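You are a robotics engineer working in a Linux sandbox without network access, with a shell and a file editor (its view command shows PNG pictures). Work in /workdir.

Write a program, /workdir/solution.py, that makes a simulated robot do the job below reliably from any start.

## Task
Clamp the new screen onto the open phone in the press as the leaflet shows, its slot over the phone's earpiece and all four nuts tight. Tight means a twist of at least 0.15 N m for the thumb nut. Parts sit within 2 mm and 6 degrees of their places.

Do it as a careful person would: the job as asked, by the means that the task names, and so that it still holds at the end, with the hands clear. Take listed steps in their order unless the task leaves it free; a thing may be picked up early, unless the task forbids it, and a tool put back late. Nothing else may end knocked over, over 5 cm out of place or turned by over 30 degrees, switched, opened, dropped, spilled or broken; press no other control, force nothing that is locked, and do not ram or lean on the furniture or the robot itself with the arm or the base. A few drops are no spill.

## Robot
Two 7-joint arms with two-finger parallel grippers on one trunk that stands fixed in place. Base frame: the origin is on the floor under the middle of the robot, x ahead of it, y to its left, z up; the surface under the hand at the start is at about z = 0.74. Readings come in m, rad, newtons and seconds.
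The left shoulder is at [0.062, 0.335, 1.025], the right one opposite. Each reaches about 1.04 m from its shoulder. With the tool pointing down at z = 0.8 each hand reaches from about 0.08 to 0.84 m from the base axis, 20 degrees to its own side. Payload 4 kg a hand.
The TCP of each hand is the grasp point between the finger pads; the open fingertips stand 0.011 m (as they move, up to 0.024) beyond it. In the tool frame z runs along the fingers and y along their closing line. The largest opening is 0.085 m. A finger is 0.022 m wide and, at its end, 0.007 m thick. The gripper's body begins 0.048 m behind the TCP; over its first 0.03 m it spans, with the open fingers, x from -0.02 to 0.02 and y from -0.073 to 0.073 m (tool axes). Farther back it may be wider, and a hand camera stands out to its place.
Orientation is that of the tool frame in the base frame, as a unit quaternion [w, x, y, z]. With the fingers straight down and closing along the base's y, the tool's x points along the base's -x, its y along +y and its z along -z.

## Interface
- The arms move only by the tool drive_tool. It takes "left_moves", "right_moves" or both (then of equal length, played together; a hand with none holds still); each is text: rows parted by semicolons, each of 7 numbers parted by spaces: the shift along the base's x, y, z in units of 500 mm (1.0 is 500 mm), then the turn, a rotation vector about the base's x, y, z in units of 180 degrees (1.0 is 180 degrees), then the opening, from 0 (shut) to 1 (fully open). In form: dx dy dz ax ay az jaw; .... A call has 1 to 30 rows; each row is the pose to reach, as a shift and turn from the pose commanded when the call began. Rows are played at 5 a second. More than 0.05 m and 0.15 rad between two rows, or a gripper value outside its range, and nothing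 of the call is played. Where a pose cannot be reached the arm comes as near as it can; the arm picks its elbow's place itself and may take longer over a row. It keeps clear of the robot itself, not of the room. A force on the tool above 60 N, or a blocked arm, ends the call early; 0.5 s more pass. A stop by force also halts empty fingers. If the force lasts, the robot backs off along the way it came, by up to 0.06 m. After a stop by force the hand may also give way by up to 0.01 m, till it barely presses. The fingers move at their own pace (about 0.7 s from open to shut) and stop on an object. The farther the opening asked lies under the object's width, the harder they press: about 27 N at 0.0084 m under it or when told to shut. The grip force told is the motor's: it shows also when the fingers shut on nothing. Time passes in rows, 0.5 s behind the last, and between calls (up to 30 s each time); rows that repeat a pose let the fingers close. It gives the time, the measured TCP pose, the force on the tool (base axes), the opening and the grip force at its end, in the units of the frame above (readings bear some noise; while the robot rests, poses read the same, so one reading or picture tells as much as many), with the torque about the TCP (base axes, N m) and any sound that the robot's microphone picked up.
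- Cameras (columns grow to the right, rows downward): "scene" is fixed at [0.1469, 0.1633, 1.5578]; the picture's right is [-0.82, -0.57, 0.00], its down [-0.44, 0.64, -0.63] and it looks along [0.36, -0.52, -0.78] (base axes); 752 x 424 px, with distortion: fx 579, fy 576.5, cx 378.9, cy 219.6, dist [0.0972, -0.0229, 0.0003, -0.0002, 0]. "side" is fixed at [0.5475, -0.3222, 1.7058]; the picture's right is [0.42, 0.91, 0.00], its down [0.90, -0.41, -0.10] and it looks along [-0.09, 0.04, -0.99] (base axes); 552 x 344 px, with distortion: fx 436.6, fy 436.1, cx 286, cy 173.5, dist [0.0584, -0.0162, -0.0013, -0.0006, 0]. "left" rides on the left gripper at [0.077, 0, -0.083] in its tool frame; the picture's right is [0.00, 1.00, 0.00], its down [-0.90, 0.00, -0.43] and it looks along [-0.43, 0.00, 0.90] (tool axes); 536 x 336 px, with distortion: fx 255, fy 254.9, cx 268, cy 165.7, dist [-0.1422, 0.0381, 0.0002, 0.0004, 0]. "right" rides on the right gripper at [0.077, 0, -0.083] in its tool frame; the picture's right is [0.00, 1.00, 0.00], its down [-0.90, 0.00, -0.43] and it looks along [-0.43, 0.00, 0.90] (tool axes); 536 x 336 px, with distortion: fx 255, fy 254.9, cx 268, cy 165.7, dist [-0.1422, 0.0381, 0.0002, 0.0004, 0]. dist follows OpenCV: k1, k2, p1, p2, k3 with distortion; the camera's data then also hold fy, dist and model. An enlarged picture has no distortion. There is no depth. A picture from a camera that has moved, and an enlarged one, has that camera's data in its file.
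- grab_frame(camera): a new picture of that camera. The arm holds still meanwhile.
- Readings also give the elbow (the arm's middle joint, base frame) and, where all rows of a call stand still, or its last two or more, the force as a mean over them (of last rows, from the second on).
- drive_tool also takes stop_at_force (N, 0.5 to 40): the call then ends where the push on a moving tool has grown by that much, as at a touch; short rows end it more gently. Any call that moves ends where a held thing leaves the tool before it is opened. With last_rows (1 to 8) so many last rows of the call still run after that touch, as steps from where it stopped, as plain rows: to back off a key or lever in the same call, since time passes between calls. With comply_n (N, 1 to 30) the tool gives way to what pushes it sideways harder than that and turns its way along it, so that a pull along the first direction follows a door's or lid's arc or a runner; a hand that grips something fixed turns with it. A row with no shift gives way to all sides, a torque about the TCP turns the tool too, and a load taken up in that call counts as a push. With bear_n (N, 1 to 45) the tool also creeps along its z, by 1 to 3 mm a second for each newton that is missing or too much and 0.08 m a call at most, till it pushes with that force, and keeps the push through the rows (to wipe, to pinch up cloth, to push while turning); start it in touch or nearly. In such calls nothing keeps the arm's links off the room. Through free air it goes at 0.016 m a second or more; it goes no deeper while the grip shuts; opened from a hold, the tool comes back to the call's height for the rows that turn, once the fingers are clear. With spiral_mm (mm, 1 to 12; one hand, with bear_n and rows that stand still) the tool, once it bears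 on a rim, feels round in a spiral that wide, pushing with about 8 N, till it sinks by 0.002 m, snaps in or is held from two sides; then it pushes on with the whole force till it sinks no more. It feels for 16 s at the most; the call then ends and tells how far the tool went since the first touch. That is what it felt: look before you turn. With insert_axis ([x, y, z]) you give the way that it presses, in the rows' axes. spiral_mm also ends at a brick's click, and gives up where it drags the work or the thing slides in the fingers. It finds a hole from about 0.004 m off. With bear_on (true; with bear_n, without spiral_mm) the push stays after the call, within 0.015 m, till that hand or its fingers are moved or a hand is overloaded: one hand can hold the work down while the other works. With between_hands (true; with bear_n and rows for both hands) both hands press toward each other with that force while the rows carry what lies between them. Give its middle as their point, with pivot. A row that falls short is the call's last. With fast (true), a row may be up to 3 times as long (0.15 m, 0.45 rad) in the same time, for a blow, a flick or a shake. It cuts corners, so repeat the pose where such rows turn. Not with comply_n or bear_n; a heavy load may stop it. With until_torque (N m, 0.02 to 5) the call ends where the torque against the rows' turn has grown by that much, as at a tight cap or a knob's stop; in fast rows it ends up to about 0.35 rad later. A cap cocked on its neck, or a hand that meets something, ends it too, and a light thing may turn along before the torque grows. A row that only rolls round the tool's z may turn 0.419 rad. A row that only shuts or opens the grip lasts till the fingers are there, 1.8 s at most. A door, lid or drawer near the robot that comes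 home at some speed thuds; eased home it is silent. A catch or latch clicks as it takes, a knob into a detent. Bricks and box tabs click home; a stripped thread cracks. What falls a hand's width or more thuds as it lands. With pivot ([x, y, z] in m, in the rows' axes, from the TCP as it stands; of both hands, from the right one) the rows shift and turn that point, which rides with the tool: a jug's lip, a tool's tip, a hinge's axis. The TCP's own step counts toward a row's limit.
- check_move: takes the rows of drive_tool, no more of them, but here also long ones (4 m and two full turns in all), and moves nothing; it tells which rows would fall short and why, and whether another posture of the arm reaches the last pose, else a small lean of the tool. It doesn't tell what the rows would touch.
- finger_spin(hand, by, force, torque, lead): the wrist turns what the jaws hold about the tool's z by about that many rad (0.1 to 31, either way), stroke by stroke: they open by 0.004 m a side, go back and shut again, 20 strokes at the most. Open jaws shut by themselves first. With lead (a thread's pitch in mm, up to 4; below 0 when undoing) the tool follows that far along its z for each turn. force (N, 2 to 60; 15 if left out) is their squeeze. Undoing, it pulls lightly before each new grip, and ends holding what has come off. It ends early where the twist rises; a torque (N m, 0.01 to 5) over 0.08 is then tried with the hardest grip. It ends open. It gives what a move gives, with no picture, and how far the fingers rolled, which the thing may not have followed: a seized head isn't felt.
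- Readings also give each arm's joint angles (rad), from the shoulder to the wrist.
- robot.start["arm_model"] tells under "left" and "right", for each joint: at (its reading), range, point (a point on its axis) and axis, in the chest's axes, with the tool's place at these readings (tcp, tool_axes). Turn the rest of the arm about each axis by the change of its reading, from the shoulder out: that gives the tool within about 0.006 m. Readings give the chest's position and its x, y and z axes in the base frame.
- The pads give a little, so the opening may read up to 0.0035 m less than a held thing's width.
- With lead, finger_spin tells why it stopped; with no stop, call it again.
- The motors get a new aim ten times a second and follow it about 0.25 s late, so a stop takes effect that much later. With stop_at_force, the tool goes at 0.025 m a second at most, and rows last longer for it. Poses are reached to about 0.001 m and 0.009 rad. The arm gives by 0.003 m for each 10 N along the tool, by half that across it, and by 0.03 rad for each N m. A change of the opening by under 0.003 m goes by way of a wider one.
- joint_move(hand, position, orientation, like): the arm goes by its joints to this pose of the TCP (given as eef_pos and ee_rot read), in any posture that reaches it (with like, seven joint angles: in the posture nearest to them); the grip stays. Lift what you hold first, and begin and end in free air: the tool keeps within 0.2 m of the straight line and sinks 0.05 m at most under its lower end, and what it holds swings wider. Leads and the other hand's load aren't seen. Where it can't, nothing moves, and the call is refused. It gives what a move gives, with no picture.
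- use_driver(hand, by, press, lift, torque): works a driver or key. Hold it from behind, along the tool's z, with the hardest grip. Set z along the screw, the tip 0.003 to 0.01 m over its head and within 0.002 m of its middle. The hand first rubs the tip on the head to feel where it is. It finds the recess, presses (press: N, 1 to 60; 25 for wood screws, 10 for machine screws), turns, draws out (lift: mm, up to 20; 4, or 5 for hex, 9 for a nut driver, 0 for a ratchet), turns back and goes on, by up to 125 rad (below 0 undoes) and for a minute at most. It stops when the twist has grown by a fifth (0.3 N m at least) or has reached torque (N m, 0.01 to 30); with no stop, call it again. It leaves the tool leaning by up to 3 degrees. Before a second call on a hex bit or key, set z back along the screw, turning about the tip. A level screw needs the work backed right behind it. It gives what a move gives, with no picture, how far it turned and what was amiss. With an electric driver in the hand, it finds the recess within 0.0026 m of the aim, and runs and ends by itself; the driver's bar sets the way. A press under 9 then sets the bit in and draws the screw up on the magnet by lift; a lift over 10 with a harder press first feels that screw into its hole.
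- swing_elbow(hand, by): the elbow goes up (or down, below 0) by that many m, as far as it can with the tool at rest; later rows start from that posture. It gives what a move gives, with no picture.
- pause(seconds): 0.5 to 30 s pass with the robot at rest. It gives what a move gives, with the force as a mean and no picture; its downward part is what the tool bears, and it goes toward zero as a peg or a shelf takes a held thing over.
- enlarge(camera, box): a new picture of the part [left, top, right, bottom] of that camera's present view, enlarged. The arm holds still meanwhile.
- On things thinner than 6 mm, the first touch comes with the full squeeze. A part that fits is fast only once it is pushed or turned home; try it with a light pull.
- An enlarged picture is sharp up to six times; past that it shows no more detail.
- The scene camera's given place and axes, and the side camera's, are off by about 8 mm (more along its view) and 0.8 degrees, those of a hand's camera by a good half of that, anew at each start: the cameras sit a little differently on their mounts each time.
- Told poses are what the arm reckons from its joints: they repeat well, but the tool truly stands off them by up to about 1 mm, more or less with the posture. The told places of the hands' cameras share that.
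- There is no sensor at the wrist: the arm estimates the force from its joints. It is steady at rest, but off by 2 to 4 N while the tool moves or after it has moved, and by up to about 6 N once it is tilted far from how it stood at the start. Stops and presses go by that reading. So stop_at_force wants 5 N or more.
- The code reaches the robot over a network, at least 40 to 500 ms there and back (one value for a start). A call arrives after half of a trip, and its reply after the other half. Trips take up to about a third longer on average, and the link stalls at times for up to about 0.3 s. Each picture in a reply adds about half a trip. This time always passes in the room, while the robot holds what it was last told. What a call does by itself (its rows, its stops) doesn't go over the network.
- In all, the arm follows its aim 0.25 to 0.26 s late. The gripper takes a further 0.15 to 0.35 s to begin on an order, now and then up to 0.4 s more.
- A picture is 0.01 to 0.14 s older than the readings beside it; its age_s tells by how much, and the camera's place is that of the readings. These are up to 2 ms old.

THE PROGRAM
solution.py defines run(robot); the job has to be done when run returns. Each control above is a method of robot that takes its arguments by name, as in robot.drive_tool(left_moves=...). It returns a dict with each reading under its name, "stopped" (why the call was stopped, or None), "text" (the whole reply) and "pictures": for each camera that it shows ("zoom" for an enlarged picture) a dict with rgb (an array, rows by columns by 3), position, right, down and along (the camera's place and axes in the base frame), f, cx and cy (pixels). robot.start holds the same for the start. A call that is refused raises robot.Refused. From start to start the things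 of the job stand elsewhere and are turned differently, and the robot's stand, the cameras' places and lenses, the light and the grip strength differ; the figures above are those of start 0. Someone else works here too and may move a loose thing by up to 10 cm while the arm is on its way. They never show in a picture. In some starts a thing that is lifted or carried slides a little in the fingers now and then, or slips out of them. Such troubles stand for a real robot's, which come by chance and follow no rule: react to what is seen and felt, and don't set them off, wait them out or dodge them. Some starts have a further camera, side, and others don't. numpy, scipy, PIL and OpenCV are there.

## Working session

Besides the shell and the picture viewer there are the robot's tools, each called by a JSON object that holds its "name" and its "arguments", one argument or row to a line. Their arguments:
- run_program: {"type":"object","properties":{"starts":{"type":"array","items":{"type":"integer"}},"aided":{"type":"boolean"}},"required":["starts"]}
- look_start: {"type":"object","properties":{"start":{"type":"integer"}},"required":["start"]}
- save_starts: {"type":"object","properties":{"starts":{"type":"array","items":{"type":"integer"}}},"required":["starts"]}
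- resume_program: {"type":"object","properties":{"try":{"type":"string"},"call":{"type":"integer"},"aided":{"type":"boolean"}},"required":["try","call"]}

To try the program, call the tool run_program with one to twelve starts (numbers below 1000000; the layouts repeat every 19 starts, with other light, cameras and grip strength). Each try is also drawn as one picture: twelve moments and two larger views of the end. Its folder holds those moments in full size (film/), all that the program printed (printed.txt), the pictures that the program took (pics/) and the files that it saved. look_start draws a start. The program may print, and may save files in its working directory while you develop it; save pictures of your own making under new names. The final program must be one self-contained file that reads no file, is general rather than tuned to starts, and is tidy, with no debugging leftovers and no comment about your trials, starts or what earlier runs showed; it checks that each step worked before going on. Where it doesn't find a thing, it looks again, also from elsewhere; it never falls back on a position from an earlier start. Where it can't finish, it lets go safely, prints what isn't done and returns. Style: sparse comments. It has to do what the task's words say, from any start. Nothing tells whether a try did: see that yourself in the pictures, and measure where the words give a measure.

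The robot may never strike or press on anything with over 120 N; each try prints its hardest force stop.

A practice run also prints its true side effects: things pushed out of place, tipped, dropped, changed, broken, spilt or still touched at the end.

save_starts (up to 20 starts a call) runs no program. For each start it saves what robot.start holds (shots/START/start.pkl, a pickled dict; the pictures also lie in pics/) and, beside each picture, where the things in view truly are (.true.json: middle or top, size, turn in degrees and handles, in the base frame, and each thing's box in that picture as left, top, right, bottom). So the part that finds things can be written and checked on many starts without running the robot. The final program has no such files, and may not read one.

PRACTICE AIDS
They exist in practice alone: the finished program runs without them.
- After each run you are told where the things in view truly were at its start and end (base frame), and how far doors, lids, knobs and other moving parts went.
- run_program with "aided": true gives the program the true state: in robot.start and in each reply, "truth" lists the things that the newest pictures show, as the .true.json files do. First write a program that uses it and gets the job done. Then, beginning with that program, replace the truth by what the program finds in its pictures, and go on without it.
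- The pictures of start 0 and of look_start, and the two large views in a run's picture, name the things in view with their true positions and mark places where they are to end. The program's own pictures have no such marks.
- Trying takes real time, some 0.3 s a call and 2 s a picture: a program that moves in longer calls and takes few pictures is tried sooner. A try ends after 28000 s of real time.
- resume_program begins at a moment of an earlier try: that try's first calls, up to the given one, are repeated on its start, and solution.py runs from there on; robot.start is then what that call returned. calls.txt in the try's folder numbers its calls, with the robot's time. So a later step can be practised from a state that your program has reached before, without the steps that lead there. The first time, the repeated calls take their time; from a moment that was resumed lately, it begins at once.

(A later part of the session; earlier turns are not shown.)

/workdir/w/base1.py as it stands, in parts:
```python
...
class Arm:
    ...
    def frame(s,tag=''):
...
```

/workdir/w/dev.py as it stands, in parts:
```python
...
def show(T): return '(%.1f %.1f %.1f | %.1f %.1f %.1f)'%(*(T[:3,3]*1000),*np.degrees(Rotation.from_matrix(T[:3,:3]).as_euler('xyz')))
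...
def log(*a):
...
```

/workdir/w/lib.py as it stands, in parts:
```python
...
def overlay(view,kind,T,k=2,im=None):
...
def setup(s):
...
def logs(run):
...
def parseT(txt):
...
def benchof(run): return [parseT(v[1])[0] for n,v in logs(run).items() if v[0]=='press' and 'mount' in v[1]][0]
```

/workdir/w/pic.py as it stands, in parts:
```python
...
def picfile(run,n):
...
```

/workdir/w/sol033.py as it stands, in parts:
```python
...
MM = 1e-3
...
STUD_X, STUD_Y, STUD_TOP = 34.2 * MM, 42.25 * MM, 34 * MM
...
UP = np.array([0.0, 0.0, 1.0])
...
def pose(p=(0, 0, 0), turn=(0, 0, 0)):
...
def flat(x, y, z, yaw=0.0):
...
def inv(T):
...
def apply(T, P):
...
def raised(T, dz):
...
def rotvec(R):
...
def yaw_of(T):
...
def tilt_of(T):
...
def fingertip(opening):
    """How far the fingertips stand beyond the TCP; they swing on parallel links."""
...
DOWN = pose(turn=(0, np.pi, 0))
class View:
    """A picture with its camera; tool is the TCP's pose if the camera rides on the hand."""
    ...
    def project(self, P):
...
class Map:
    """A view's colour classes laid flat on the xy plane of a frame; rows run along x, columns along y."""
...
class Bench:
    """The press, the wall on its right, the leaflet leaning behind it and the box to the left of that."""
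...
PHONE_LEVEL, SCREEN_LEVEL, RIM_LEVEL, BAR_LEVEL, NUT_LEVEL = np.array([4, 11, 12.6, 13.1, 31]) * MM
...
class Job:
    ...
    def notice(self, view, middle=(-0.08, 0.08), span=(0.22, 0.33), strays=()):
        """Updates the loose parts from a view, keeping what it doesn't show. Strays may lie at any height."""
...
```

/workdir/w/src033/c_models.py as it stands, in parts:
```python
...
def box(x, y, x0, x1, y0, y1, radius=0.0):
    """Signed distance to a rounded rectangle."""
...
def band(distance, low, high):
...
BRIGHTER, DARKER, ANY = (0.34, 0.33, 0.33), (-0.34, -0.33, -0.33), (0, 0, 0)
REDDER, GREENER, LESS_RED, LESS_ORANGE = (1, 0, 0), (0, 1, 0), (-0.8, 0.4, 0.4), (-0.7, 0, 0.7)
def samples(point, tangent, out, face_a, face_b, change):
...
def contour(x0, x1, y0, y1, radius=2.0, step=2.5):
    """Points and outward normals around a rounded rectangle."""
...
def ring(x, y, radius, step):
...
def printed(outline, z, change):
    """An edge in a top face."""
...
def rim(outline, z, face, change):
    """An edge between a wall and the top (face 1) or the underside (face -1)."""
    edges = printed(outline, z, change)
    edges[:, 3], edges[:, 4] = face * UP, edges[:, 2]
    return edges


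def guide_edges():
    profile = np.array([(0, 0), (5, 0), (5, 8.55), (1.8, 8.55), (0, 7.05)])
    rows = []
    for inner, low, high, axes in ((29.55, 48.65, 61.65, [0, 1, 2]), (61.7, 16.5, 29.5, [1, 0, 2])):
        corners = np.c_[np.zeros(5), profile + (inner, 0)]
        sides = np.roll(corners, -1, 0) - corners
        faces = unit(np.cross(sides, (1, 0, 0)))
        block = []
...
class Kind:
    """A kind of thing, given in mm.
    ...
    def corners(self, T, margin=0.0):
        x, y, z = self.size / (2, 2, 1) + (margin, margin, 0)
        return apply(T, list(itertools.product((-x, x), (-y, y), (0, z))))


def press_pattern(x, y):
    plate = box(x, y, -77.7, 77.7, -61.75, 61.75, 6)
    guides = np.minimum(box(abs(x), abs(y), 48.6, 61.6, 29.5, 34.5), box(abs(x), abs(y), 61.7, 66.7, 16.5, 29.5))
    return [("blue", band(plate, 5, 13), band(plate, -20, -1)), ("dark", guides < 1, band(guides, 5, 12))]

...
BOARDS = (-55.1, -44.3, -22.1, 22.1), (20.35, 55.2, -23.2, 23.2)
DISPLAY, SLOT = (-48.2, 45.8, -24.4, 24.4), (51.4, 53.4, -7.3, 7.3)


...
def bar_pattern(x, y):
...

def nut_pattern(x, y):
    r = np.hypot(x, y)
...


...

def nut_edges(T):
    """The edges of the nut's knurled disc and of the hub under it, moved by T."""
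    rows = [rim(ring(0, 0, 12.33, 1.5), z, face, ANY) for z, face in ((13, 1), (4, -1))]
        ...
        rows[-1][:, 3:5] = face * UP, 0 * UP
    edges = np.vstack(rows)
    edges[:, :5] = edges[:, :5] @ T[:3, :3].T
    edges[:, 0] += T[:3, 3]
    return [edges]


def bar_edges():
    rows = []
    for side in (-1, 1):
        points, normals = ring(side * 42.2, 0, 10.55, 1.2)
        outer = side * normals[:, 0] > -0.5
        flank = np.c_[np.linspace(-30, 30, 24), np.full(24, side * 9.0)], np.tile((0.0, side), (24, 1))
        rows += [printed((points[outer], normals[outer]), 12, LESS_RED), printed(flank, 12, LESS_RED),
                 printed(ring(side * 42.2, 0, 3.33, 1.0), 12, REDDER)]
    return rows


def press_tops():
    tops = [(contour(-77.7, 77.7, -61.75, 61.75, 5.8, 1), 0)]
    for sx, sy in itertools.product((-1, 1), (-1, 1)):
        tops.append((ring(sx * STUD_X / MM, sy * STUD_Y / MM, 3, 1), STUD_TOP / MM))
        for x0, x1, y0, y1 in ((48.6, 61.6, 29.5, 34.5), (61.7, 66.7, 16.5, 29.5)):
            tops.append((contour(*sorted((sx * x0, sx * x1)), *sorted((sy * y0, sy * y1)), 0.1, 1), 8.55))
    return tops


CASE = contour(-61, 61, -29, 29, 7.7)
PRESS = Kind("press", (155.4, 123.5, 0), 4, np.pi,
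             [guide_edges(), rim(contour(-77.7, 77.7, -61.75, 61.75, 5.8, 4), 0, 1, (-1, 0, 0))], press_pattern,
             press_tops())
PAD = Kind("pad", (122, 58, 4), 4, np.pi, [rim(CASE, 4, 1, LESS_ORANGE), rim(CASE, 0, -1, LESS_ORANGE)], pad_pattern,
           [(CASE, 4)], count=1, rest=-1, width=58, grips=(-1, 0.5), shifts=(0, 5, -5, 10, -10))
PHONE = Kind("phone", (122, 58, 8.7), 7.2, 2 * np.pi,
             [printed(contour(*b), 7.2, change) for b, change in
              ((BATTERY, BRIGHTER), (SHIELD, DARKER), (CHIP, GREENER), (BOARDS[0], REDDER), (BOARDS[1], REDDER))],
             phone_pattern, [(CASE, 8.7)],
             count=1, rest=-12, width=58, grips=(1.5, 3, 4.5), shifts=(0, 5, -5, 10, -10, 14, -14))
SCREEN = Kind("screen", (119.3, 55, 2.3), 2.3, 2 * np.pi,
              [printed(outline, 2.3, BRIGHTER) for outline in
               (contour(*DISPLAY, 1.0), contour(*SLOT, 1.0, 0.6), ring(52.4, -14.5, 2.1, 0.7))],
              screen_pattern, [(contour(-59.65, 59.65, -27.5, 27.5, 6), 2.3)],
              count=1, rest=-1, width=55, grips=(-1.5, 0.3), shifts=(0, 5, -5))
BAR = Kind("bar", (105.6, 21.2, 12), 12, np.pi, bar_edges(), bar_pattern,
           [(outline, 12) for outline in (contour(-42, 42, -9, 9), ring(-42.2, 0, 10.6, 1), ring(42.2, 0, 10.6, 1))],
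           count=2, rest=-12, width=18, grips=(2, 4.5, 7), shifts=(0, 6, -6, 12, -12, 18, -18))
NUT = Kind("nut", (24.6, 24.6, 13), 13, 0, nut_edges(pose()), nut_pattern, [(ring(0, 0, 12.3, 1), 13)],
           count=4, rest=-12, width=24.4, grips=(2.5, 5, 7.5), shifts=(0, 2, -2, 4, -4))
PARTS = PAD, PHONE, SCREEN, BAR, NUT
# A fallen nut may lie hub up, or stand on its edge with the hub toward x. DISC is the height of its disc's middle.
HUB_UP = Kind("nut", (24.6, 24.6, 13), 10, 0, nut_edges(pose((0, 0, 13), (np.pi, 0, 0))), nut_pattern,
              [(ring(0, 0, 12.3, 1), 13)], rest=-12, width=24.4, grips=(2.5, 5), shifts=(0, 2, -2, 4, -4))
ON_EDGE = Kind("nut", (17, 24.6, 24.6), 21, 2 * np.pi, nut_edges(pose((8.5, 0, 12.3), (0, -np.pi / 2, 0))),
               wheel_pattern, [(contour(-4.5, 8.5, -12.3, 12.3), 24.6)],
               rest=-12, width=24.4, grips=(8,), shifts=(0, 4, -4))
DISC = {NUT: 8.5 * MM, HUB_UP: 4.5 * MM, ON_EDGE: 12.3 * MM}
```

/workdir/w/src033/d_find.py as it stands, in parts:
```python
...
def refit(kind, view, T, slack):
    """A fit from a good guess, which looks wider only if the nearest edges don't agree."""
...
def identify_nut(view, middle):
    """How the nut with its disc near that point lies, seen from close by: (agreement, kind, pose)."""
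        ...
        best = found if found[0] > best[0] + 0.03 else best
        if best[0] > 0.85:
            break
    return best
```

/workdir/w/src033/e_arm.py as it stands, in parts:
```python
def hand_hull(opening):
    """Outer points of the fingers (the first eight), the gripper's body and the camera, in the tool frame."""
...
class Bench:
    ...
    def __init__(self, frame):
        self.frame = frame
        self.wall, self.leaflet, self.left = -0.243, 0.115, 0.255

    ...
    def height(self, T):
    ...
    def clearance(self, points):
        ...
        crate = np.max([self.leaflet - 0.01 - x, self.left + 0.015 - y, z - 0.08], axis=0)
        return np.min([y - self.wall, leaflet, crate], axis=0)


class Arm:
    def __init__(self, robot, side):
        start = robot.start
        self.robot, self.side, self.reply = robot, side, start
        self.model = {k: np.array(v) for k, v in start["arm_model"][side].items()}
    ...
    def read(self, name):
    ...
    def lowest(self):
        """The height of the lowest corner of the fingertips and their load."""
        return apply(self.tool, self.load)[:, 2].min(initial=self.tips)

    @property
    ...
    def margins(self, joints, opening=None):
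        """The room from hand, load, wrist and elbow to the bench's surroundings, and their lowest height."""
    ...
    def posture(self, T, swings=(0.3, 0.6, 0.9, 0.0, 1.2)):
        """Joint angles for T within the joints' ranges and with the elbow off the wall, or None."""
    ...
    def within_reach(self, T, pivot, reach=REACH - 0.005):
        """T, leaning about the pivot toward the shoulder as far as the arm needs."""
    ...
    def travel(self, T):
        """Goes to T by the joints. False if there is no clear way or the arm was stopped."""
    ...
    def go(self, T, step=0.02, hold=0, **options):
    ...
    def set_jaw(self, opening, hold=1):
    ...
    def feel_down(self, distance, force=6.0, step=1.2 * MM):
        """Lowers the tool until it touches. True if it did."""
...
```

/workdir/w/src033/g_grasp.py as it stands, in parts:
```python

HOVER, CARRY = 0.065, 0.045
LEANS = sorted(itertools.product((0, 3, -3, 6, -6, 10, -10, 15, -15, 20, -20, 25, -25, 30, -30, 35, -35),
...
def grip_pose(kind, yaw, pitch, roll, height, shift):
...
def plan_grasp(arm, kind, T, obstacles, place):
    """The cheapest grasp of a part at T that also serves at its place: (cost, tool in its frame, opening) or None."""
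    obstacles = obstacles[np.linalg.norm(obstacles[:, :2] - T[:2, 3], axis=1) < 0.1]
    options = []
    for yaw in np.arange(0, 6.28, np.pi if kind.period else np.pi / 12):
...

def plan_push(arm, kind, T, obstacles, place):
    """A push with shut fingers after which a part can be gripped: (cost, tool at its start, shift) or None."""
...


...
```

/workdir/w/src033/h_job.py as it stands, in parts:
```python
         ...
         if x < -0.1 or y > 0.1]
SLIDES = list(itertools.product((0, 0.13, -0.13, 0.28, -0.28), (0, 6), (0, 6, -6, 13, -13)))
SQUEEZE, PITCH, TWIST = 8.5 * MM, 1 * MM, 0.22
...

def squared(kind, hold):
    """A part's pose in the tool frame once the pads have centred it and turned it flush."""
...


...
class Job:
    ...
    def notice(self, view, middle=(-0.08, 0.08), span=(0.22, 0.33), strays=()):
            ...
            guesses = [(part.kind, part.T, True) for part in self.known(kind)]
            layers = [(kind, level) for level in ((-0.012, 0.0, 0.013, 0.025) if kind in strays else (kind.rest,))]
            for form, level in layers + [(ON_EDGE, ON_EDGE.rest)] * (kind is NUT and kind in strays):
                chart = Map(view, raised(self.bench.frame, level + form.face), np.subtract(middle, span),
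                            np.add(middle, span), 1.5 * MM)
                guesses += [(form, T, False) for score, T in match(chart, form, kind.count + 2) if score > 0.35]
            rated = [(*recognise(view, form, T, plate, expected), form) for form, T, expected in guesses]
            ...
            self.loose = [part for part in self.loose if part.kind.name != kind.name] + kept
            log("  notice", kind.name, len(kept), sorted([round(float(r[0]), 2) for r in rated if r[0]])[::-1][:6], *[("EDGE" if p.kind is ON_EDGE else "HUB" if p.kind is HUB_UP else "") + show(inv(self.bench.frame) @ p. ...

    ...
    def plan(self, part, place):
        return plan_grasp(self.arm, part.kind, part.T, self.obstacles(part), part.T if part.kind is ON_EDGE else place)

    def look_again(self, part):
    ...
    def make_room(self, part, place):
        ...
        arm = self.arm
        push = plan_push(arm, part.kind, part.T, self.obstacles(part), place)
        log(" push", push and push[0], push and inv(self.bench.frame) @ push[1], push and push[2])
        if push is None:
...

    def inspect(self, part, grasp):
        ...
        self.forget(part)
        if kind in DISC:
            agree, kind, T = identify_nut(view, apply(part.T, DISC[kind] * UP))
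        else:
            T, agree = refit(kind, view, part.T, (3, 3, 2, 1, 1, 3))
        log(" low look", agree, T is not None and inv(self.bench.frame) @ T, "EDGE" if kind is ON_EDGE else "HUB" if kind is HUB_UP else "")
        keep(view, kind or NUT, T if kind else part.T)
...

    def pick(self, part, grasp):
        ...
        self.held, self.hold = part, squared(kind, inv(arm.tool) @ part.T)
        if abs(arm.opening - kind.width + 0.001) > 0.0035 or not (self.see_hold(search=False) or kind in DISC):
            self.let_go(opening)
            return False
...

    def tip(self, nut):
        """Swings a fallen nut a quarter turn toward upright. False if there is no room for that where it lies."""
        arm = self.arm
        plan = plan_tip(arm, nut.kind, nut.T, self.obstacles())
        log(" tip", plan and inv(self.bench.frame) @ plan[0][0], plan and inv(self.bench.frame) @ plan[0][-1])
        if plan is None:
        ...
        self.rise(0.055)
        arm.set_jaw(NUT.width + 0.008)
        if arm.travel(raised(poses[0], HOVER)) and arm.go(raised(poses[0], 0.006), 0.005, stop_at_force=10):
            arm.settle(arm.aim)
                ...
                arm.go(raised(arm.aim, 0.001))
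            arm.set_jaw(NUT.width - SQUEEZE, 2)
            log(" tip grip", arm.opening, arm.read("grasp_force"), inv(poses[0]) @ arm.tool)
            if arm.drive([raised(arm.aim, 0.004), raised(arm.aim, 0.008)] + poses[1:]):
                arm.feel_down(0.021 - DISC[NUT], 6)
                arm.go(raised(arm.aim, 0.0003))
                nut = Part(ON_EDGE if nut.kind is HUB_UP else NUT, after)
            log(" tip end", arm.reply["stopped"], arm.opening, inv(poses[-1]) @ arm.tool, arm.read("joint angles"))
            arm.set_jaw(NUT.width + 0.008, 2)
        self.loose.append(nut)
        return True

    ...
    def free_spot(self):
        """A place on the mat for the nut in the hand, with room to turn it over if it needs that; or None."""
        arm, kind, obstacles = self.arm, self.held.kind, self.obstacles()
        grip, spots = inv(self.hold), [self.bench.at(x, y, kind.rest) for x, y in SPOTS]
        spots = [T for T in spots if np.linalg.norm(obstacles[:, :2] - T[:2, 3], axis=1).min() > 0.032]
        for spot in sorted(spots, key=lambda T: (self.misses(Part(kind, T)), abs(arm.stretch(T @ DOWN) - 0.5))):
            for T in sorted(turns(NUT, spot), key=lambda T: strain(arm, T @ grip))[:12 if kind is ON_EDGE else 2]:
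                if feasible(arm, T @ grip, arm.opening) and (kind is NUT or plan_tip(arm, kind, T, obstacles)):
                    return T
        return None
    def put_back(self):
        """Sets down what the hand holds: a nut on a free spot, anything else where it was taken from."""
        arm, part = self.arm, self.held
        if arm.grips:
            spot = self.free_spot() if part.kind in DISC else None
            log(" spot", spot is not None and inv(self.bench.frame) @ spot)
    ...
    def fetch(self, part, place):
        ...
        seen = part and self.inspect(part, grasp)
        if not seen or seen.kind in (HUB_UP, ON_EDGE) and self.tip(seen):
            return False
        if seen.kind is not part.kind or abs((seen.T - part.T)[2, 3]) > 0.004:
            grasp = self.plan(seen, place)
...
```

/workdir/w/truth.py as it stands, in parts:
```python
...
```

View /workdir/w/a.png

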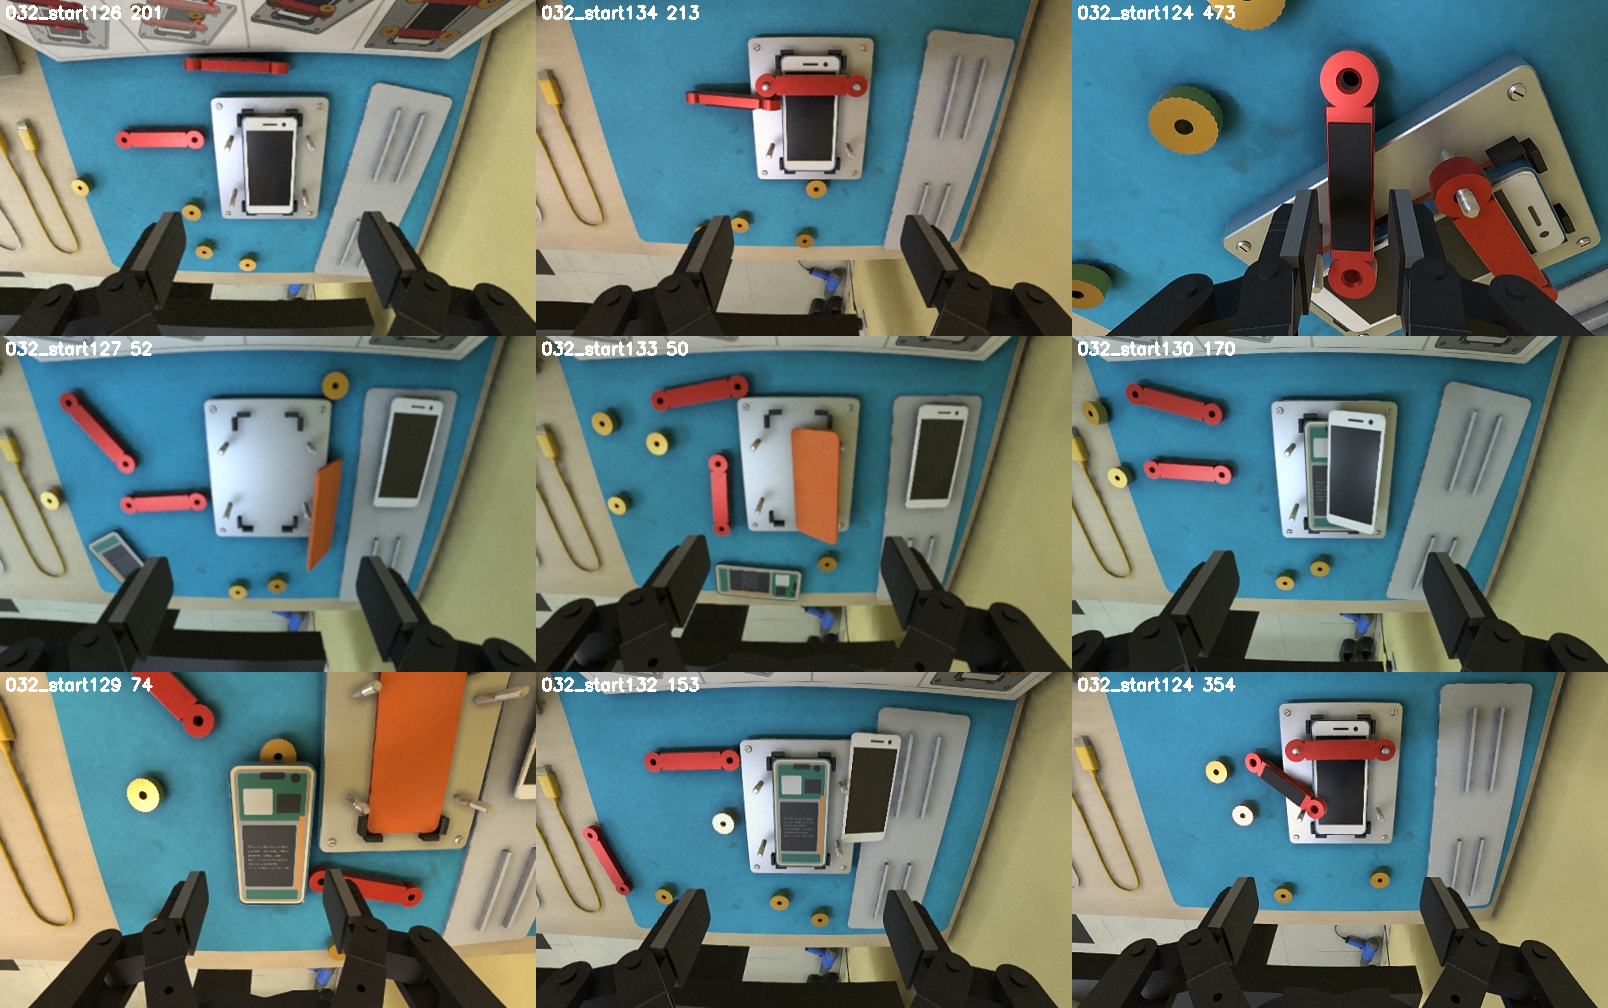

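```bash
cd /workdir && cat > w/ed1.py <<'EOF'
exec(open('/workdir/w/sub.py').read())
sub('c_models.py',
("""    edges[:, 3], edges[:, 4] = face * UP, edges[:, 2]
    return edges
""","""    edges[:, 3], edges[:, 4] = face * UP, edges[:, 2]
    edges[:, 2] += face * UP
    return edges


def moved(rows, T):
    edges = np.vstack(rows)
    edges[:, :5] = edges[:, :5] @ T[:3, :3].T
    edges[:, 0] += T[:3, 3]
    return [edges]
"""),
("""        return apply(T, list(itertools.product((-x, x), (-y, y), (0, z))))
""","""        return apply(T, list(itertools.product((-x, x), (-y, y), (0, z))))

    def gap(self, T, points):
        \"\"\"How far the nearest of the points lies outside the outline at T.\"\"\"
        x, y, _ = apply(inv(T), points).T
        return box(x, y, *np.outer(self.size[:2] / 2, (-1, 1)).ravel(), self.size[:2].min() / 2.1).min(initial=1.0)
"""),
("""DISPLAY, SLOT = (-48.2, 45.8, -24.4, 24.4), (51.4, 53.4, -7.3, 7.3)
""","""DISPLAY, SLOT, STRIP = (-48.2, 45.8, -24.4, 24.4), (51.4, 53.4, -7.3, 7.3), (-27, 27, -8, 8)
"""),
("""def nut_pattern(x, y):""","""def strip_pattern(x, y):
    (_, body, around), strip = bar_pattern(x, y)[0], box(x, y, *STRIP)
    return [("red", body & (strip > 2), around | (strip < 0)), ("dark", strip < 0, around)]


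def flank_pattern(x, y):
    flank = box(x, y, -52, 52, -5, 5)
    return [("red", flank < 0, band(flank, 3, 12))]


def nut_pattern(x, y):"""),
('''def nut_edges(T):
    """The edges of the nut's knurled disc and of the hub under it, moved by T."""''','''def nut_edges():
    """The edges of the nut's knurled disc and of the hub under it."""'''),
("""    edges = np.vstack(rows)
    edges[:, :5] = edges[:, :5] @ T[:3, :3].T
    edges[:, 0] += T[:3, 3]
    return [edges]


def bar_edges():
    rows = []
    for side in (-1, 1):
        points, normals = ring(side * 42.2, 0, 10.55, 1.2)
        outer = side * normals[:, 0] > -0.5
        flank = np.c_[np.linspace(-30, 30, 24), np.full(24, side * 9.0)], np.tile((0.0, side), (24, 1))
        rows += [printed((points[outer], normals[outer]), 12, LESS_RED), printed(flank, 12, LESS_RED),
                 printed(ring(side * 42.2, 0, 3.33, 1.0), 12, REDDER)]
    return rows
""","""    return rows


def bar_outlines():
    for side in (-1, 1):
        points, normals = ring(side * 42.2, 0, 10.55, 1.2)
        outer = side * normals[:, 0] > -0.5
        yield points[outer], normals[outer]
        yield np.c_[np.linspace(-30, 30, 24), np.full(24, side * 9.0)], np.tile((0.0, side), (24, 1))


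def bar_face(z):
    return ([printed(outline, z, LESS_RED) for outline in bar_outlines()]
            + [printed(ring(x, 0, 3.33, 1.0), z, REDDER) for x in (-42.2, 42.2)])


def bar_silhouette():
    \"\"\"The edges that outline the bar's body from any side, about its middle.\"\"\"
    rows = [rim(outline, 5 * face, face, LESS_RED) for outline in bar_outlines() for face in (-1, 1)]
    for side, angle in itertools.product((-1, 1), range(-100, 101, 10)):
        out, before, after = (side * flat(0, 0, 0, np.radians(angle + d))[:3, 0] for d in (0, -5, 5))
        line = (side * 42.2, 0, 0) + 10.55 * out + np.outer(np.linspace(-4, 4, 12), UP)
        rows.append(samples(line, UP, out, before, after, LESS_RED))
    return rows
"""),
("""BAR = Kind("bar", (105.6, 21.2, 12), 12, np.pi, bar_edges(), bar_pattern,
           [(outline, 12) for outline in (contour(-42, 42, -9, 9), ring(-42.2, 0, 10.6, 1), ring(42.2, 0, 10.6, 1))],
""","""BAR_TOPS = [(outline, 12) for outline in (contour(-42, 42, -9, 9), ring(-42.2, 0, 10.6, 1), ring(42.2, 0, 10.6, 1))]
BAR = Kind("bar", (105.6, 21.2, 12), 12, np.pi, bar_face(12), bar_pattern, BAR_TOPS,
"""),
("nut_edges(pose()), nut_pattern","nut_edges(), nut_pattern"),
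("nut_edges(pose((0, 0, 13), (np.pi, 0, 0))), nut_pattern","moved(nut_edges(), pose((0, 0, 13), (np.pi, 0, 0))), nut_pattern"),
("nut_edges(pose((8.5, 0, 12.3), (0, -np.pi / 2, 0))),","moved(nut_edges(), pose((8.5, 0, 12.3), (0, -np.pi / 2, 0))),"),
("""DISC = {NUT: 8.5 * MM, HUB_UP: 4.5 * MM, ON_EDGE: 12.3 * MM}
""","""DISC = {NUT: 8.5 * MM, HUB_UP: 4.5 * MM, ON_EDGE: 12.3 * MM}

# A fallen bar may lie with its black strip up, or on its side with the strip toward -y.
STRIP_UP = Kind("bar", (105.6, 21.2, 12), 10, np.pi, bar_face(10) + [printed(contour(*STRIP), 12, BRIGHTER)],
                strip_pattern, BAR_TOPS, rest=-12, width=18, grips=(1.5, 3.5, 5.5), shifts=BAR.shifts / MM)
ON_SIDE = Kind("bar", (105.6, 12, 21.2), 19, np.pi, moved(bar_silhouette(), pose((0, 0, 10.6), (-np.pi / 2, 0, 0))),
               flank_pattern, [(contour(-52.8, 52.8, -6, 6), 21.2)],
               rest=-12, width=12, grips=(7, 10, 13), shifts=BAR.shifts / MM)
RIGHTED = {HUB_UP: ON_EDGE, ON_EDGE: NUT, STRIP_UP: BAR, ON_SIDE: BAR}
"""))
sub('d_find.py',
("""        if best[0] > 0.85:
            break
    return best
""","""        if best[0] > 0.85:
            break
    return best


def identify(view, kind, T):
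    \"\"\"How the part near T lies, seen from close by: (agreement, kind, pose). A bar's black strip tells its way up.\"\"\"
    if kind in DISC:
        return identify_nut(view, apply(T, DISC[kind] * UP))
    T, agree = refit(kind, view, T, (3, 3, 2, 1, 1, 3))
    if kind.name != BAR.name:
        return agree, kind, T
    top = Map(view, T @ pose(kind.face * UP), (-0.025, -0.00775), (0.025, 0.008), 0.5 * MM)
    log("  strip", top.classes["dark"].mean(), top.classes["red"].mean(), (top.classes["dark"] * top.y).mean() * 1000)
    if kind is ON_SIDE:
        return agree, kind, T @ flat(0, 0, 0, np.pi * ((top.classes["dark"] * top.y).sum() > 0))
    form = STRIP_UP if top.classes["dark"].sum() > 2 * top.classes["red"].sum() else BAR
    return agree, form, T @ pose((kind.face - form.face) * UP)
"""))
sub('e_arm.py',
("self.wall, self.leaflet, self.left = -0.243, 0.115, 0.255","self.wall, self.leaflet, self.left, self.front = -0.243, 0.115, 0.255, -0.195"),
("""        return np.min([y - self.wall, leaflet, crate], axis=0)
""","""        return np.min([y - self.wall, leaflet, crate], axis=0)

    def inset(self, points):
        \"\"\"How far the points lie within the work area.\"\"\"
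        x, y, _ = apply(inv(self.frame), points).T
        return np.min([self.clearance(points), x - self.front, self.left - y])
"""),
("""        \"\"\"The height of the lowest corner of the fingertips and their load.\"\"\"
        return apply(self.tool, self.load)[:, 2].min(initial=self.tips)
""","""        \"\"\"The height of the lowest corner of the hand and its load.\"\"\"
        return apply(self.tool, np.vstack([hand_hull(self.opening), self.load]))[:, 2].min()
"""))
s=open('/workdir/src/g_grasp.py').read()
s=s[:s.index('def plan_push')]+'''def pushes(arm, kind, T, length):
    """Ways to push a part that far with shut fingers: the tool at the start, its shift and the part's pose after."""
    level, lowest = flat(*T[:3, 3], np.arctan2(T[1, 0], T[0, 0])), kind.corners(T)[:, 2].min()
    for side, slant, flip in itertools.product(range(4), (0, 0.55, -0.55), (0, np.pi)):
        half, facing = kind.size[side % 2] / 2, flat(0, 0, 0, side * np.pi / 2)
        edge = pose(apply(T @ facing, (-half, 0, 0)), rotvec(level @ facing))
        # A steep part would topple onto its face if pushed at its upper edge.
        if edge[2, 3] - T[2, 3] > 0.75 * half:
            continue
        along, aside = length * np.cos(slant), length * np.sin(slant)
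        # The pushed side follows the fingers while the far side trails.
        after = edge @ flat(along, aside, 0, -np.arctan2(aside, 2 * half) * (half > 0.02)) @ inv(edge) @ level
        for deeper in {0, min(0.008, round(edge[2, 3] - lowest, 3))}:
            tips = edge @ flat(-0.015, 0, max(0.001, kind.size[2] - 0.005) - deeper, flip)
            start = arm.within_reach(raised(tips @ DOWN, fingertip(0) + HOVER), tips[:3, 3] + HOVER * UP)
            start = raised(start, tips[2, 3] - apply(start, hand_hull(0)[:4])[:, 2].min())
            yield start, edge[:3, :3] @ (along + 0.004, aside, 0), after


def plan_push(arm, kind, T, obstacles, place):
    """The push after which a part is best gripped, or else lies freest: (cost, tool at its start, shift) or None."""
    blocking, inset = obstacles[obstacles[:, 2] > T[2, 3] + MM], min(0.003, arm.bench.inset(kind.corners(T)))
    options = []
    for length in (0.025, 0.05, 0.012, 0.08):
        for start, shift, after in pushes(arm, kind, T, length):
            way = [pose(shift * t) @ start for t in np.linspace(0, 1, 2 + int(length / 0.02))]
            if (arm.bench.inset(kind.corners(after)) > inset - MM
                    and min(finger_room(obstacles, P, 0, 2 * MM).min() for P in way) > MM
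                    and all(feasible(arm, P, MM) for P in way + [raised(start, HOVER)])):
                gap = kind.gap(after, blocking)
                grasp = gap > -2 * MM and plan_grasp(arm, kind, after, obstacles, place)
                cost = grasp[0] if grasp else 60 - 1000 * min(gap, 0.01)
                options.append((cost + strain(arm, start) + 100 * (start[2, 3] - T[2, 3]), start, shift))
        if any(option[0] < 40 for option in options):
            break
    return min(options, key=lambda option: option[0], default=None)


def nut_swings(kind, T):
    """Ways to swing a fallen nut a quarter turn toward upright: the tool's poses, and the nut's after them."""
    disc = DISC[kind]
    ways = [(np.pi, -1), (0, 1)] if kind is ON_EDGE else itertools.product(np.arange(12) * np.pi / 6, (-1, 1))
    for yaw, sense in ways:
        middle, pitches = T @ flat(0, 0, disc, yaw), np.radians(4 + sense * np.linspace(-45, 45, 16))
        slope = abs(pitches[0])
        # The pads take the disc near their lowest corner, which just clears the mat.
        offset = np.sign(pitches[0]) * (0.011 - (disc - 0.0005 - 0.002 * np.cos(slope)) / np.sin(slope))
        grip = DOWN @ pose((offset, 0, 0.002 - fingertip(kind.width)))
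        poses = [middle @ pose(turn=(0, pitch, 0)) @ grip for pitch in pitches]
        yield poses[:1] + [raised(P, 0.02 - disc) for P in poses[1:]], middle @ flat(0, 0, -disc, np.pi * (sense < 0))


def bar_swings(kind, T):
    """Ways to swing a fallen bar, end over end or sideways, until it topples onto its strip."""
    if kind is STRIP_UP:
        ends, grip, turn, drift = (0, np.pi), grip_pose(kind, 0, 35, 0, MM, 0.022), (0, -110, 0), (-0.03, 0, 0)
    else:
        ends, grip, turn, drift = (0,), grip_pose(kind, 0, 0, 0, 0.0125, 0), (42, 0, 0), (0, -0.008, 0)
    for end, flip in itertools.product(ends, (0, np.pi)):
        start = T @ flat(0, 0, 0, end)
        bars = [start @ pose(turn=np.radians(turn) * t) for t in np.linspace(0, 1, 16)]
        bars[1:] = [raised(P, T[2, 3] + 0.006 - kind.corners(P)[:, 2].min()) for P in bars[1:]]
        yield [P @ grip @ flat(0, 0, 0, flip) for P in bars], start @ pose(drift)


def plan_tip(arm, kind, T, obstacles):
    """Tool poses that swing a fallen part toward upright, and its pose after that; or None."""
    bench, opening = arm.bench, kind.width + 0.008
    hull = hand_hull(opening)
    faces = ConvexHull(hull).equations
    options = []
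    for poses, after in (nut_swings(kind, T) if kind in DISC else
                         bar_swings(kind, flat(*T[:2, 3], bench.frame[2, 3] + kind.rest, yaw_of(T)))):
        way = poses[:15:5] + [raised(poses[-1], -0.008) @ pose(-back * UP) for back in (0, RETREAT)]
        room = min((apply(inv(P), obstacles[::3]) @ faces[:, :3].T + faces[:, 3]).max(1).min() for P in way)
        _, y, z = np.vstack([apply(inv(bench.frame) @ P, hull) for P in way]).T
        lands = kind in DISC or (min(BAR.gap(P, obstacles) for P in (T, after)) > 0.005
                                 and bench.inset(BAR.corners(after)) > 0.005)
        if lands and room > 0.006 and band(y[z < 0.012], -0.065, bench.left + 0.02).all():
            options.append((max(strain(arm, P) for P in way), poses, way, after))
    for cost, poses, way, after in sorted(options, key=lambda option: option[0]):
        postures = (arm.posture(P, (0.3, 0.6)) for P in [raised(poses[0], HOVER)] + way)
        if cost < np.inf and all(q is not None and arm.margins(q, opening)[0] > 0.01 for q in postures):
            return poses, after
    return None
'''
open('/workdir/src/g_grasp.py','w').write(s)
sub('g_grasp.py',
("HOVER, CARRY = 0.065, 0.045","HOVER, CARRY, RETREAT = 0.065, 0.045, 0.03"),
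("""    obstacles = obstacles[np.linalg.norm(obstacles[:, :2] - T[:2, 3], axis=1) < 0.1]
""","""    if abs(T[2, 1]) > 0.28:
        return None
    obstacles = obstacles[np.linalg.norm(obstacles[:, :2] - T[:2, 3], axis=1) < 0.1]
"""))
sub('c_models.py',("grips=(-1.5, 0.3), shifts=(0, 5, -5))","grips=(-1.5, 0.3), shifts=(0, 5, -5, 10, -10, 14, -14))"))
sub('h_job.py',
("""SLIDES = list(""","""PROPS = [pose((0, y, STUD_TOP), (roll, 0, 0)) for y in (-STUD_Y, STUD_Y) for roll in (0.35, -0.35, 0.6, -0.6, 1.1, -1.1)]
SLIDES = list("""),
("""def squared(kind, hold):""","""def resting_planes(kind, stray):
    \"\"\"The forms that a part may show, each with a plane in the press frame that it may lie on.\"\"\"
    if not stray:
        return [(kind, pose(kind.rest * UP))]
    fallen = {NUT: [ON_EDGE], BAR: [STRIP_UP, ON_SIDE]}.get(kind, [])
    return ([(kind, pose(level * UP)) for level in (-0.012, 0.0, 0.013, 0.025)]
            + [(form, pose(level * UP)) for form in fallen for level in (-0.012, 0.0, 0.013)[:1 + 2 * (kind is BAR)]]
            + [(kind, plane) for plane in PROPS if not fallen])


def squared(kind, hold):"""),
("""Strays may lie at any height.\"\"\"""","""Strays may lie in any way.\"\"\""""),
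("""            layers = [(kind, level) for level in ((-0.012, 0.0, 0.013, 0.025) if kind in strays else (kind.rest,))]
            for form, level in layers + [(ON_EDGE, ON_EDGE.rest)] * (kind is NUT and kind in strays):
                chart = Map(view, raised(self.bench.frame, level + form.face), np.subtract(middle, span),
                            np.add(middle, span), 1.5 * MM)
""","""            for form, plane in resting_planes(kind, kind in strays):
                at, half = ((0, 0), (0.14, 0.07)) if tilt_of(plane) else (middle, span)
                chart = Map(view, self.bench.frame @ plane @ pose(form.face * UP), np.subtract(at, half),
                            np.add(at, half), 1.5 * MM)
"""),
('''*[("EDGE" if p.kind is ON_EDGE else "HUB" if p.kind is HUB_UP else "") + show(''','''*[tag(p.kind) + show('''),
("""self.obstacles(part), part.T if part.kind is ON_EDGE else place)
""","""self.obstacles(part), place if part.kind in PARTS else part.T)
"""),
("""        push = plan_push(arm, part.kind, part.T, self.obstacles(part), place)
""","""        push = plan_push(arm, part.kind, part.T, self.obstacles(part), place if part.kind in PARTS else None)
"""),
("""        if kind in DISC:
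            agree, kind, T = identify_nut(view, apply(part.T, DISC[kind] * UP))
        else:
            T, agree = refit(kind, view, part.T, (3, 3, 2, 1, 1, 3))
""","""        agree, kind, T = identify(view, kind, part.T)
"""),
('''inv(self.bench.frame) @ T, "EDGE" if kind is ON_EDGE else "HUB" if kind is HUB_UP else "")''','''inv(self.bench.frame) @ T, tag(kind))'''),
("""        if abs(arm.opening - kind.width + 0.001) > 0.0035 or not (self.see_hold(search=False) or kind in DISC):
""","""        square = self.see_hold(search=False) or kind is NUT or kind in RIGHTED
        if not square or abs(arm.opening - kind.width + 0.001) > 0.0035:
"""),
('''    def tip(self, nut):
        """Swings a fallen nut a quarter turn toward upright. False if there is no room for that where it lies."""
        arm = self.arm
        plan = plan_tip(arm, nut.kind, nut.T, self.obstacles())
''','''    def tip(self, part):
        """Swings a fallen part toward upright. False if there is no room for that where it lies."""
        arm, kind = self.arm, part.kind
        plan = plan_tip(arm, kind, part.T, self.obstacles())
'''),
("""        arm.set_jaw(NUT.width + 0.008)
        if arm.travel(raised(poses[0], HOVER))""","""        arm.set_jaw(kind.width + 0.008)
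        if arm.travel(raised(poses[0], HOVER))"""),
("""            arm.set_jaw(NUT.width - SQUEEZE, 2)
            log(" tip grip\"""","""            arm.set_jaw(kind.width - SQUEEZE, 2)
            log(" tip grip\""""),
("""                arm.feel_down(0.021 - DISC[NUT], 6)
                arm.go(raised(arm.aim, 0.0003))
                nut = Part(ON_EDGE if nut.kind is HUB_UP else NUT, after)
""","""                arm.feel_down(0.0125, 6)
                arm.go(raised(arm.aim, 0.0003))
                part = Part(RIGHTED[kind], after)
"""),
("""            arm.set_jaw(NUT.width + 0.008, 2)
        self.loose.append(nut)
""","""            arm.set_jaw(kind.width + 0.008, 2)
            arm.go(arm.aim @ pose(-RETREAT * UP), 0.004)
        self.loose.append(part)
"""),
('''        """A place on the mat for the nut in the hand, with room to turn it over if it needs that; or None."""''',
 '''        """A place on the mat for the part in the hand, with room to turn it over if it needs that; or None."""'''),
("""        spots = [T for T in spots if np.linalg.norm(obstacles[:, :2] - T[:2, 3], axis=1).min() > 0.032]
""",""),
("""            for T in sorted(turns(NUT, spot), key=lambda T: strain(arm, T @ grip))[:12 if kind is ON_EDGE else 2]:
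                if feasible(arm, T @ grip, arm.opening) and (kind is NUT or plan_tip(arm, kind, T, obstacles)):
""","""            free = [T for T in turns(NUT, spot) if kind.gap(T, obstacles) > 0.02 and self.bench.inset(kind.corners(T)) > 0]
            for T in sorted(free, key=lambda T: strain(arm, T @ grip))[:12 if kind.period else 2]:
                if feasible(arm, T @ grip, arm.opening) and (kind in PARTS or plan_tip(arm, kind, T, obstacles)):
"""),
("""a nut on a free spot, anything else""","""a nut or bar on a free spot, anything else"""),
("""self.free_spot() if part.kind in DISC else None""","""None if part.kind in (PAD, PHONE, SCREEN) else self.free_spot()"""),
("""seen.kind in (HUB_UP, ON_EDGE) and self.tip(seen):""","""seen.kind in RIGHTED and self.tip(seen):"""),
("""        if seen.kind is not part.kind or abs(""","""        if seen.kind is not part.kind or seen.kind in RIGHTED or abs("""),
)
sub('h_job.py',
("""self.obstacles(part), place if part.kind in PARTS else part.T)
""","""self.obstacles(part), place)
"""),
("""self.obstacles(part), place if part.kind in PARTS else None)
""","""self.obstacles(part), place)
"""))
sub('g_grasp.py',
("""    obstacles = obstacles[np.linalg.norm(obstacles[:, :2] - T[:2, 3], axis=1) < 0.1]
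""","""    place = T if kind in RIGHTED else place
    obstacles = obstacles[np.linalg.norm(obstacles[:, :2] - T[:2, 3], axis=1) < 0.1]
"""))
EOF
python3 w/ed1.py
cat >> w/dev.py <<'EOF'
def tag(k): return {ON_EDGE:'EDGE',HUB_UP:'HUB',STRIP_UP:'UNDER',ON_SIDE:'SIDE'}.get(k,'')
EOF
cat >> w/lib.py <<'EOF'
def tag(k): return {ON_EDGE:'EDGE',HUB_UP:'HUB',STRIP_UP:'UNDER',ON_SIDE:'SIDE'}.get(k,'')
EOF
sh build.sh w/quick.py; cat runs/032_start126/pics/0*right.json | head -c 900; echo; ls runs/032_start126/pics | sed -n 8,20p; head -5 runs/032_start126/calls.txt | cut -c1-200
```

```text
1679 solution.py
{"position": [0.1942, -0.3714, 1.1256], "right": [0.0008, 1.0, -0.0005], "down": [0.9017, -0.0004, 0.4322], "along": [0.4322, -0.0008, -0.9017], "f": 255.0, "cx": 268.0, "cy": 165.7, "fy": 254.9, "dist": [-0.1422, 0.0381, 0.0002, 0.0004, 0], "model": "radial", "age_s": 0.036}{"position": [0.6127, -0.2961, 1.0302], "right": [0.0015, -1.0, 0.0037], "down": [-0.9033, 0.0002, 0.4291], "along": [-0.4291, -0.004, -0.9033], "f": 255.0, "cx": 268.0, "cy": 165.7, "fy": 254.9, "dist": [-0.1422, 0.0381, 0.0002, 0.0004, 0], "model": "radial", "age_s": 0.036}{"position": [0.6131, -0.0955, 1.0303], "right": [0.0017, -1.0, 0.0048], "down": [-0.9031, 0.0005, 0.4293], "along": [-0.4293, -0.005, -0.9031], "f": 255.0, "cx": 268.0, "cy": 165.7, "fy": 254.9, "dist": [-0.1422, 0.0381, 0.0002, 0.0004, 0], "model": "radial", "age_s": 0.034}{"position": [0.464, -0.3919, 0.9188], "right": [-0.1042, -0.9945, -0.00
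000_side.png
005_zoom.json
005_zoom.png
007_zoom.json
007_zoom.png
010_zoom.json
010_zoom.png
012_zoom.json
012_zoom.png
015_zoom.json
015_zoom.png
027_right.json
027_right.png
1 11.6 s joint_move
2 19.5 s joint_move
3 19.6 s enlarge
4 23.8 s joint_move
5 23.9 s enlarge
```

```bash
cd /workdir && cat >> w/lib.py <<'EOF'
from pic import picfile
def mountof(run): return [parseT(v[1])[1] for n,v in logs(run).items() if v[0]=='press' and 'mount' in v[1]][0]
def armof(run):
    s=int(run.split('start')[1]); arm,_=setup(s%19); T=benchof(run); arm.bench=Bench(flat(*T[:3,3],yaw_of(T))); arm.mount=mountof(run); return arm
def viewof(run,n,arm,opening=0.085):
    f=picfile(run,n); d=json.load(open(f[:-4]+'.json')); d['rgb']=cv2.imread(f)[:,:,::-1]
    tool=View(d).told@inv(arm.camera); return View(d,tool,opening,arm.mount)
EOF
cat > w/t19.py <<'EOF'
exec(open('/workdir/w/lib.py').read())
ims=[]
for run,ns,kind,nfit in (('032_start126',(201,203),BAR,3),('032_start134',(213,215),BAR,4),('032_start124',(354,356),BAR,4),('032_start127',(52,54),PAD,0),('032_start133',(50,52),PAD,0),('032_start130',(170,173),SCREEN,2)):
    arm=armof(run); b=arm.bench
    for n in ns:
        job=Job(arm,b); job.fitted=[Part(PAD,b.at(0,0,0)),Part(PHONE,b.at(0,0,PHONE_LEVEL)),Part(SCREEN,b.at(0,0,SCREEN_LEVEL)),Part(BAR,b.at(STUD_X,0,BAR_LEVEL,np.pi/2))][:nfit]
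        w=job.wanted; job.wanted=lambda k: w(k) if k is kind else 0
        v=viewof(run,n,arm); t=time.time(); print(run,n,end=' '); job.notice(v,strays=[kind]); print('   t',round(time.time()-t,1))
        im=cv2.resize(v.rgb[:,:,::-1],None,fx=3,fy=3,interpolation=cv2.INTER_CUBIC)
        for p in job.loose: overlay(v,p.kind,p.T,3,im)
        c=v.project(job.loose[0].T[:3,3] if job.loose else b.frame[:3,3])*3; c=np.clip(c,(200,200),(im.shape[1]-200,im.shape[0]-200)).astype(int)
        ims.append(im[c[1]-200:c[1]+200,c[0]-200:c[0]+200])
cv2.imwrite('/workdir/w/a.png',np.vstack([np.hstack(ims[i:i+4]) for i in range(0,12,4)]))
EOF
python3 w/t19.py
```

```text
032_start126 201   notice bar 2 [0.91, 0.91, 0.91, 0.86, 0.48, 0.44] (32.2 125.5 -12.0 | 0.0 0.0 89.6) SIDE(109.4 33.5 -12.0 | 0.0 0.0 86.7)
   t 4.0
032_start126 203   notice bar 2 [0.97, 0.97, 0.97, 0.96, 0.66, 0.47] (32.1 125.7 -12.0 | 0.0 0.0 89.5) SIDE(110.0 34.3 -14.5 | 0.0 0.0 86.8)
   t 4.0
032_start134 213   notice bar 1 [0.7, 0.59, 0.58, 0.58, 0.39, 0.37] SIDE(16.8 84.7 -12.0 | 0.0 0.0 83.5)
   t 5.4
032_start134 215   notice bar 1 [0.65, 0.65, 0.64, 0.49, 0.38, 0.35] SIDE(15.9 87.1 -12.0 | 0.0 0.0 82.5)
   t 4.4
032_start124 354   notice bar 1 [0.57, 0.57, 0.57, 0.47, 0.46, 0.46] UNDER(-8.0 62.3 -12.0 | 0.0 0.0 49.9)
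   t 4.3
032_start124 356   notice bar 1 [0.76, 0.74, 0.74, 0.72, 0.47, 0.47] UNDER(-9.6 64.8 -12.0 | 0.0 0.0 46.9)
   t 4.4
032_start127 52   notice pad 0 [0.12]
   t 1.9
032_start127 54   notice pad 0 [0.19]
   t 1.8
032_start133 50   notice pad 1 [0.83, 0.24, 0.15, 0.1] (-12.4 -19.0 15.1 | -40.0 0.8 2.3)
   t 1.8
032_start133 52   notice pad 1 [0.75, 0.26, 0.24, 0.21, 0.12] (-12.4 -19.2 15.0 | -40.0 1.0 2.6)
   t 1.8
032_start130 170   notice screen 1 [0.87, 0.87, 0.45, 0.45, 0.44, 0.44] (10.8 -19.0 24.3 | -28.1 -1.0 -1.4)
   t 6.3
032_start130 173   notice screen 1 [0.68, 0.4, 0.22, 0.21] (10.8 -18.9 23.8 | -25.6 -0.5 -1.4)
   t 6.0
```

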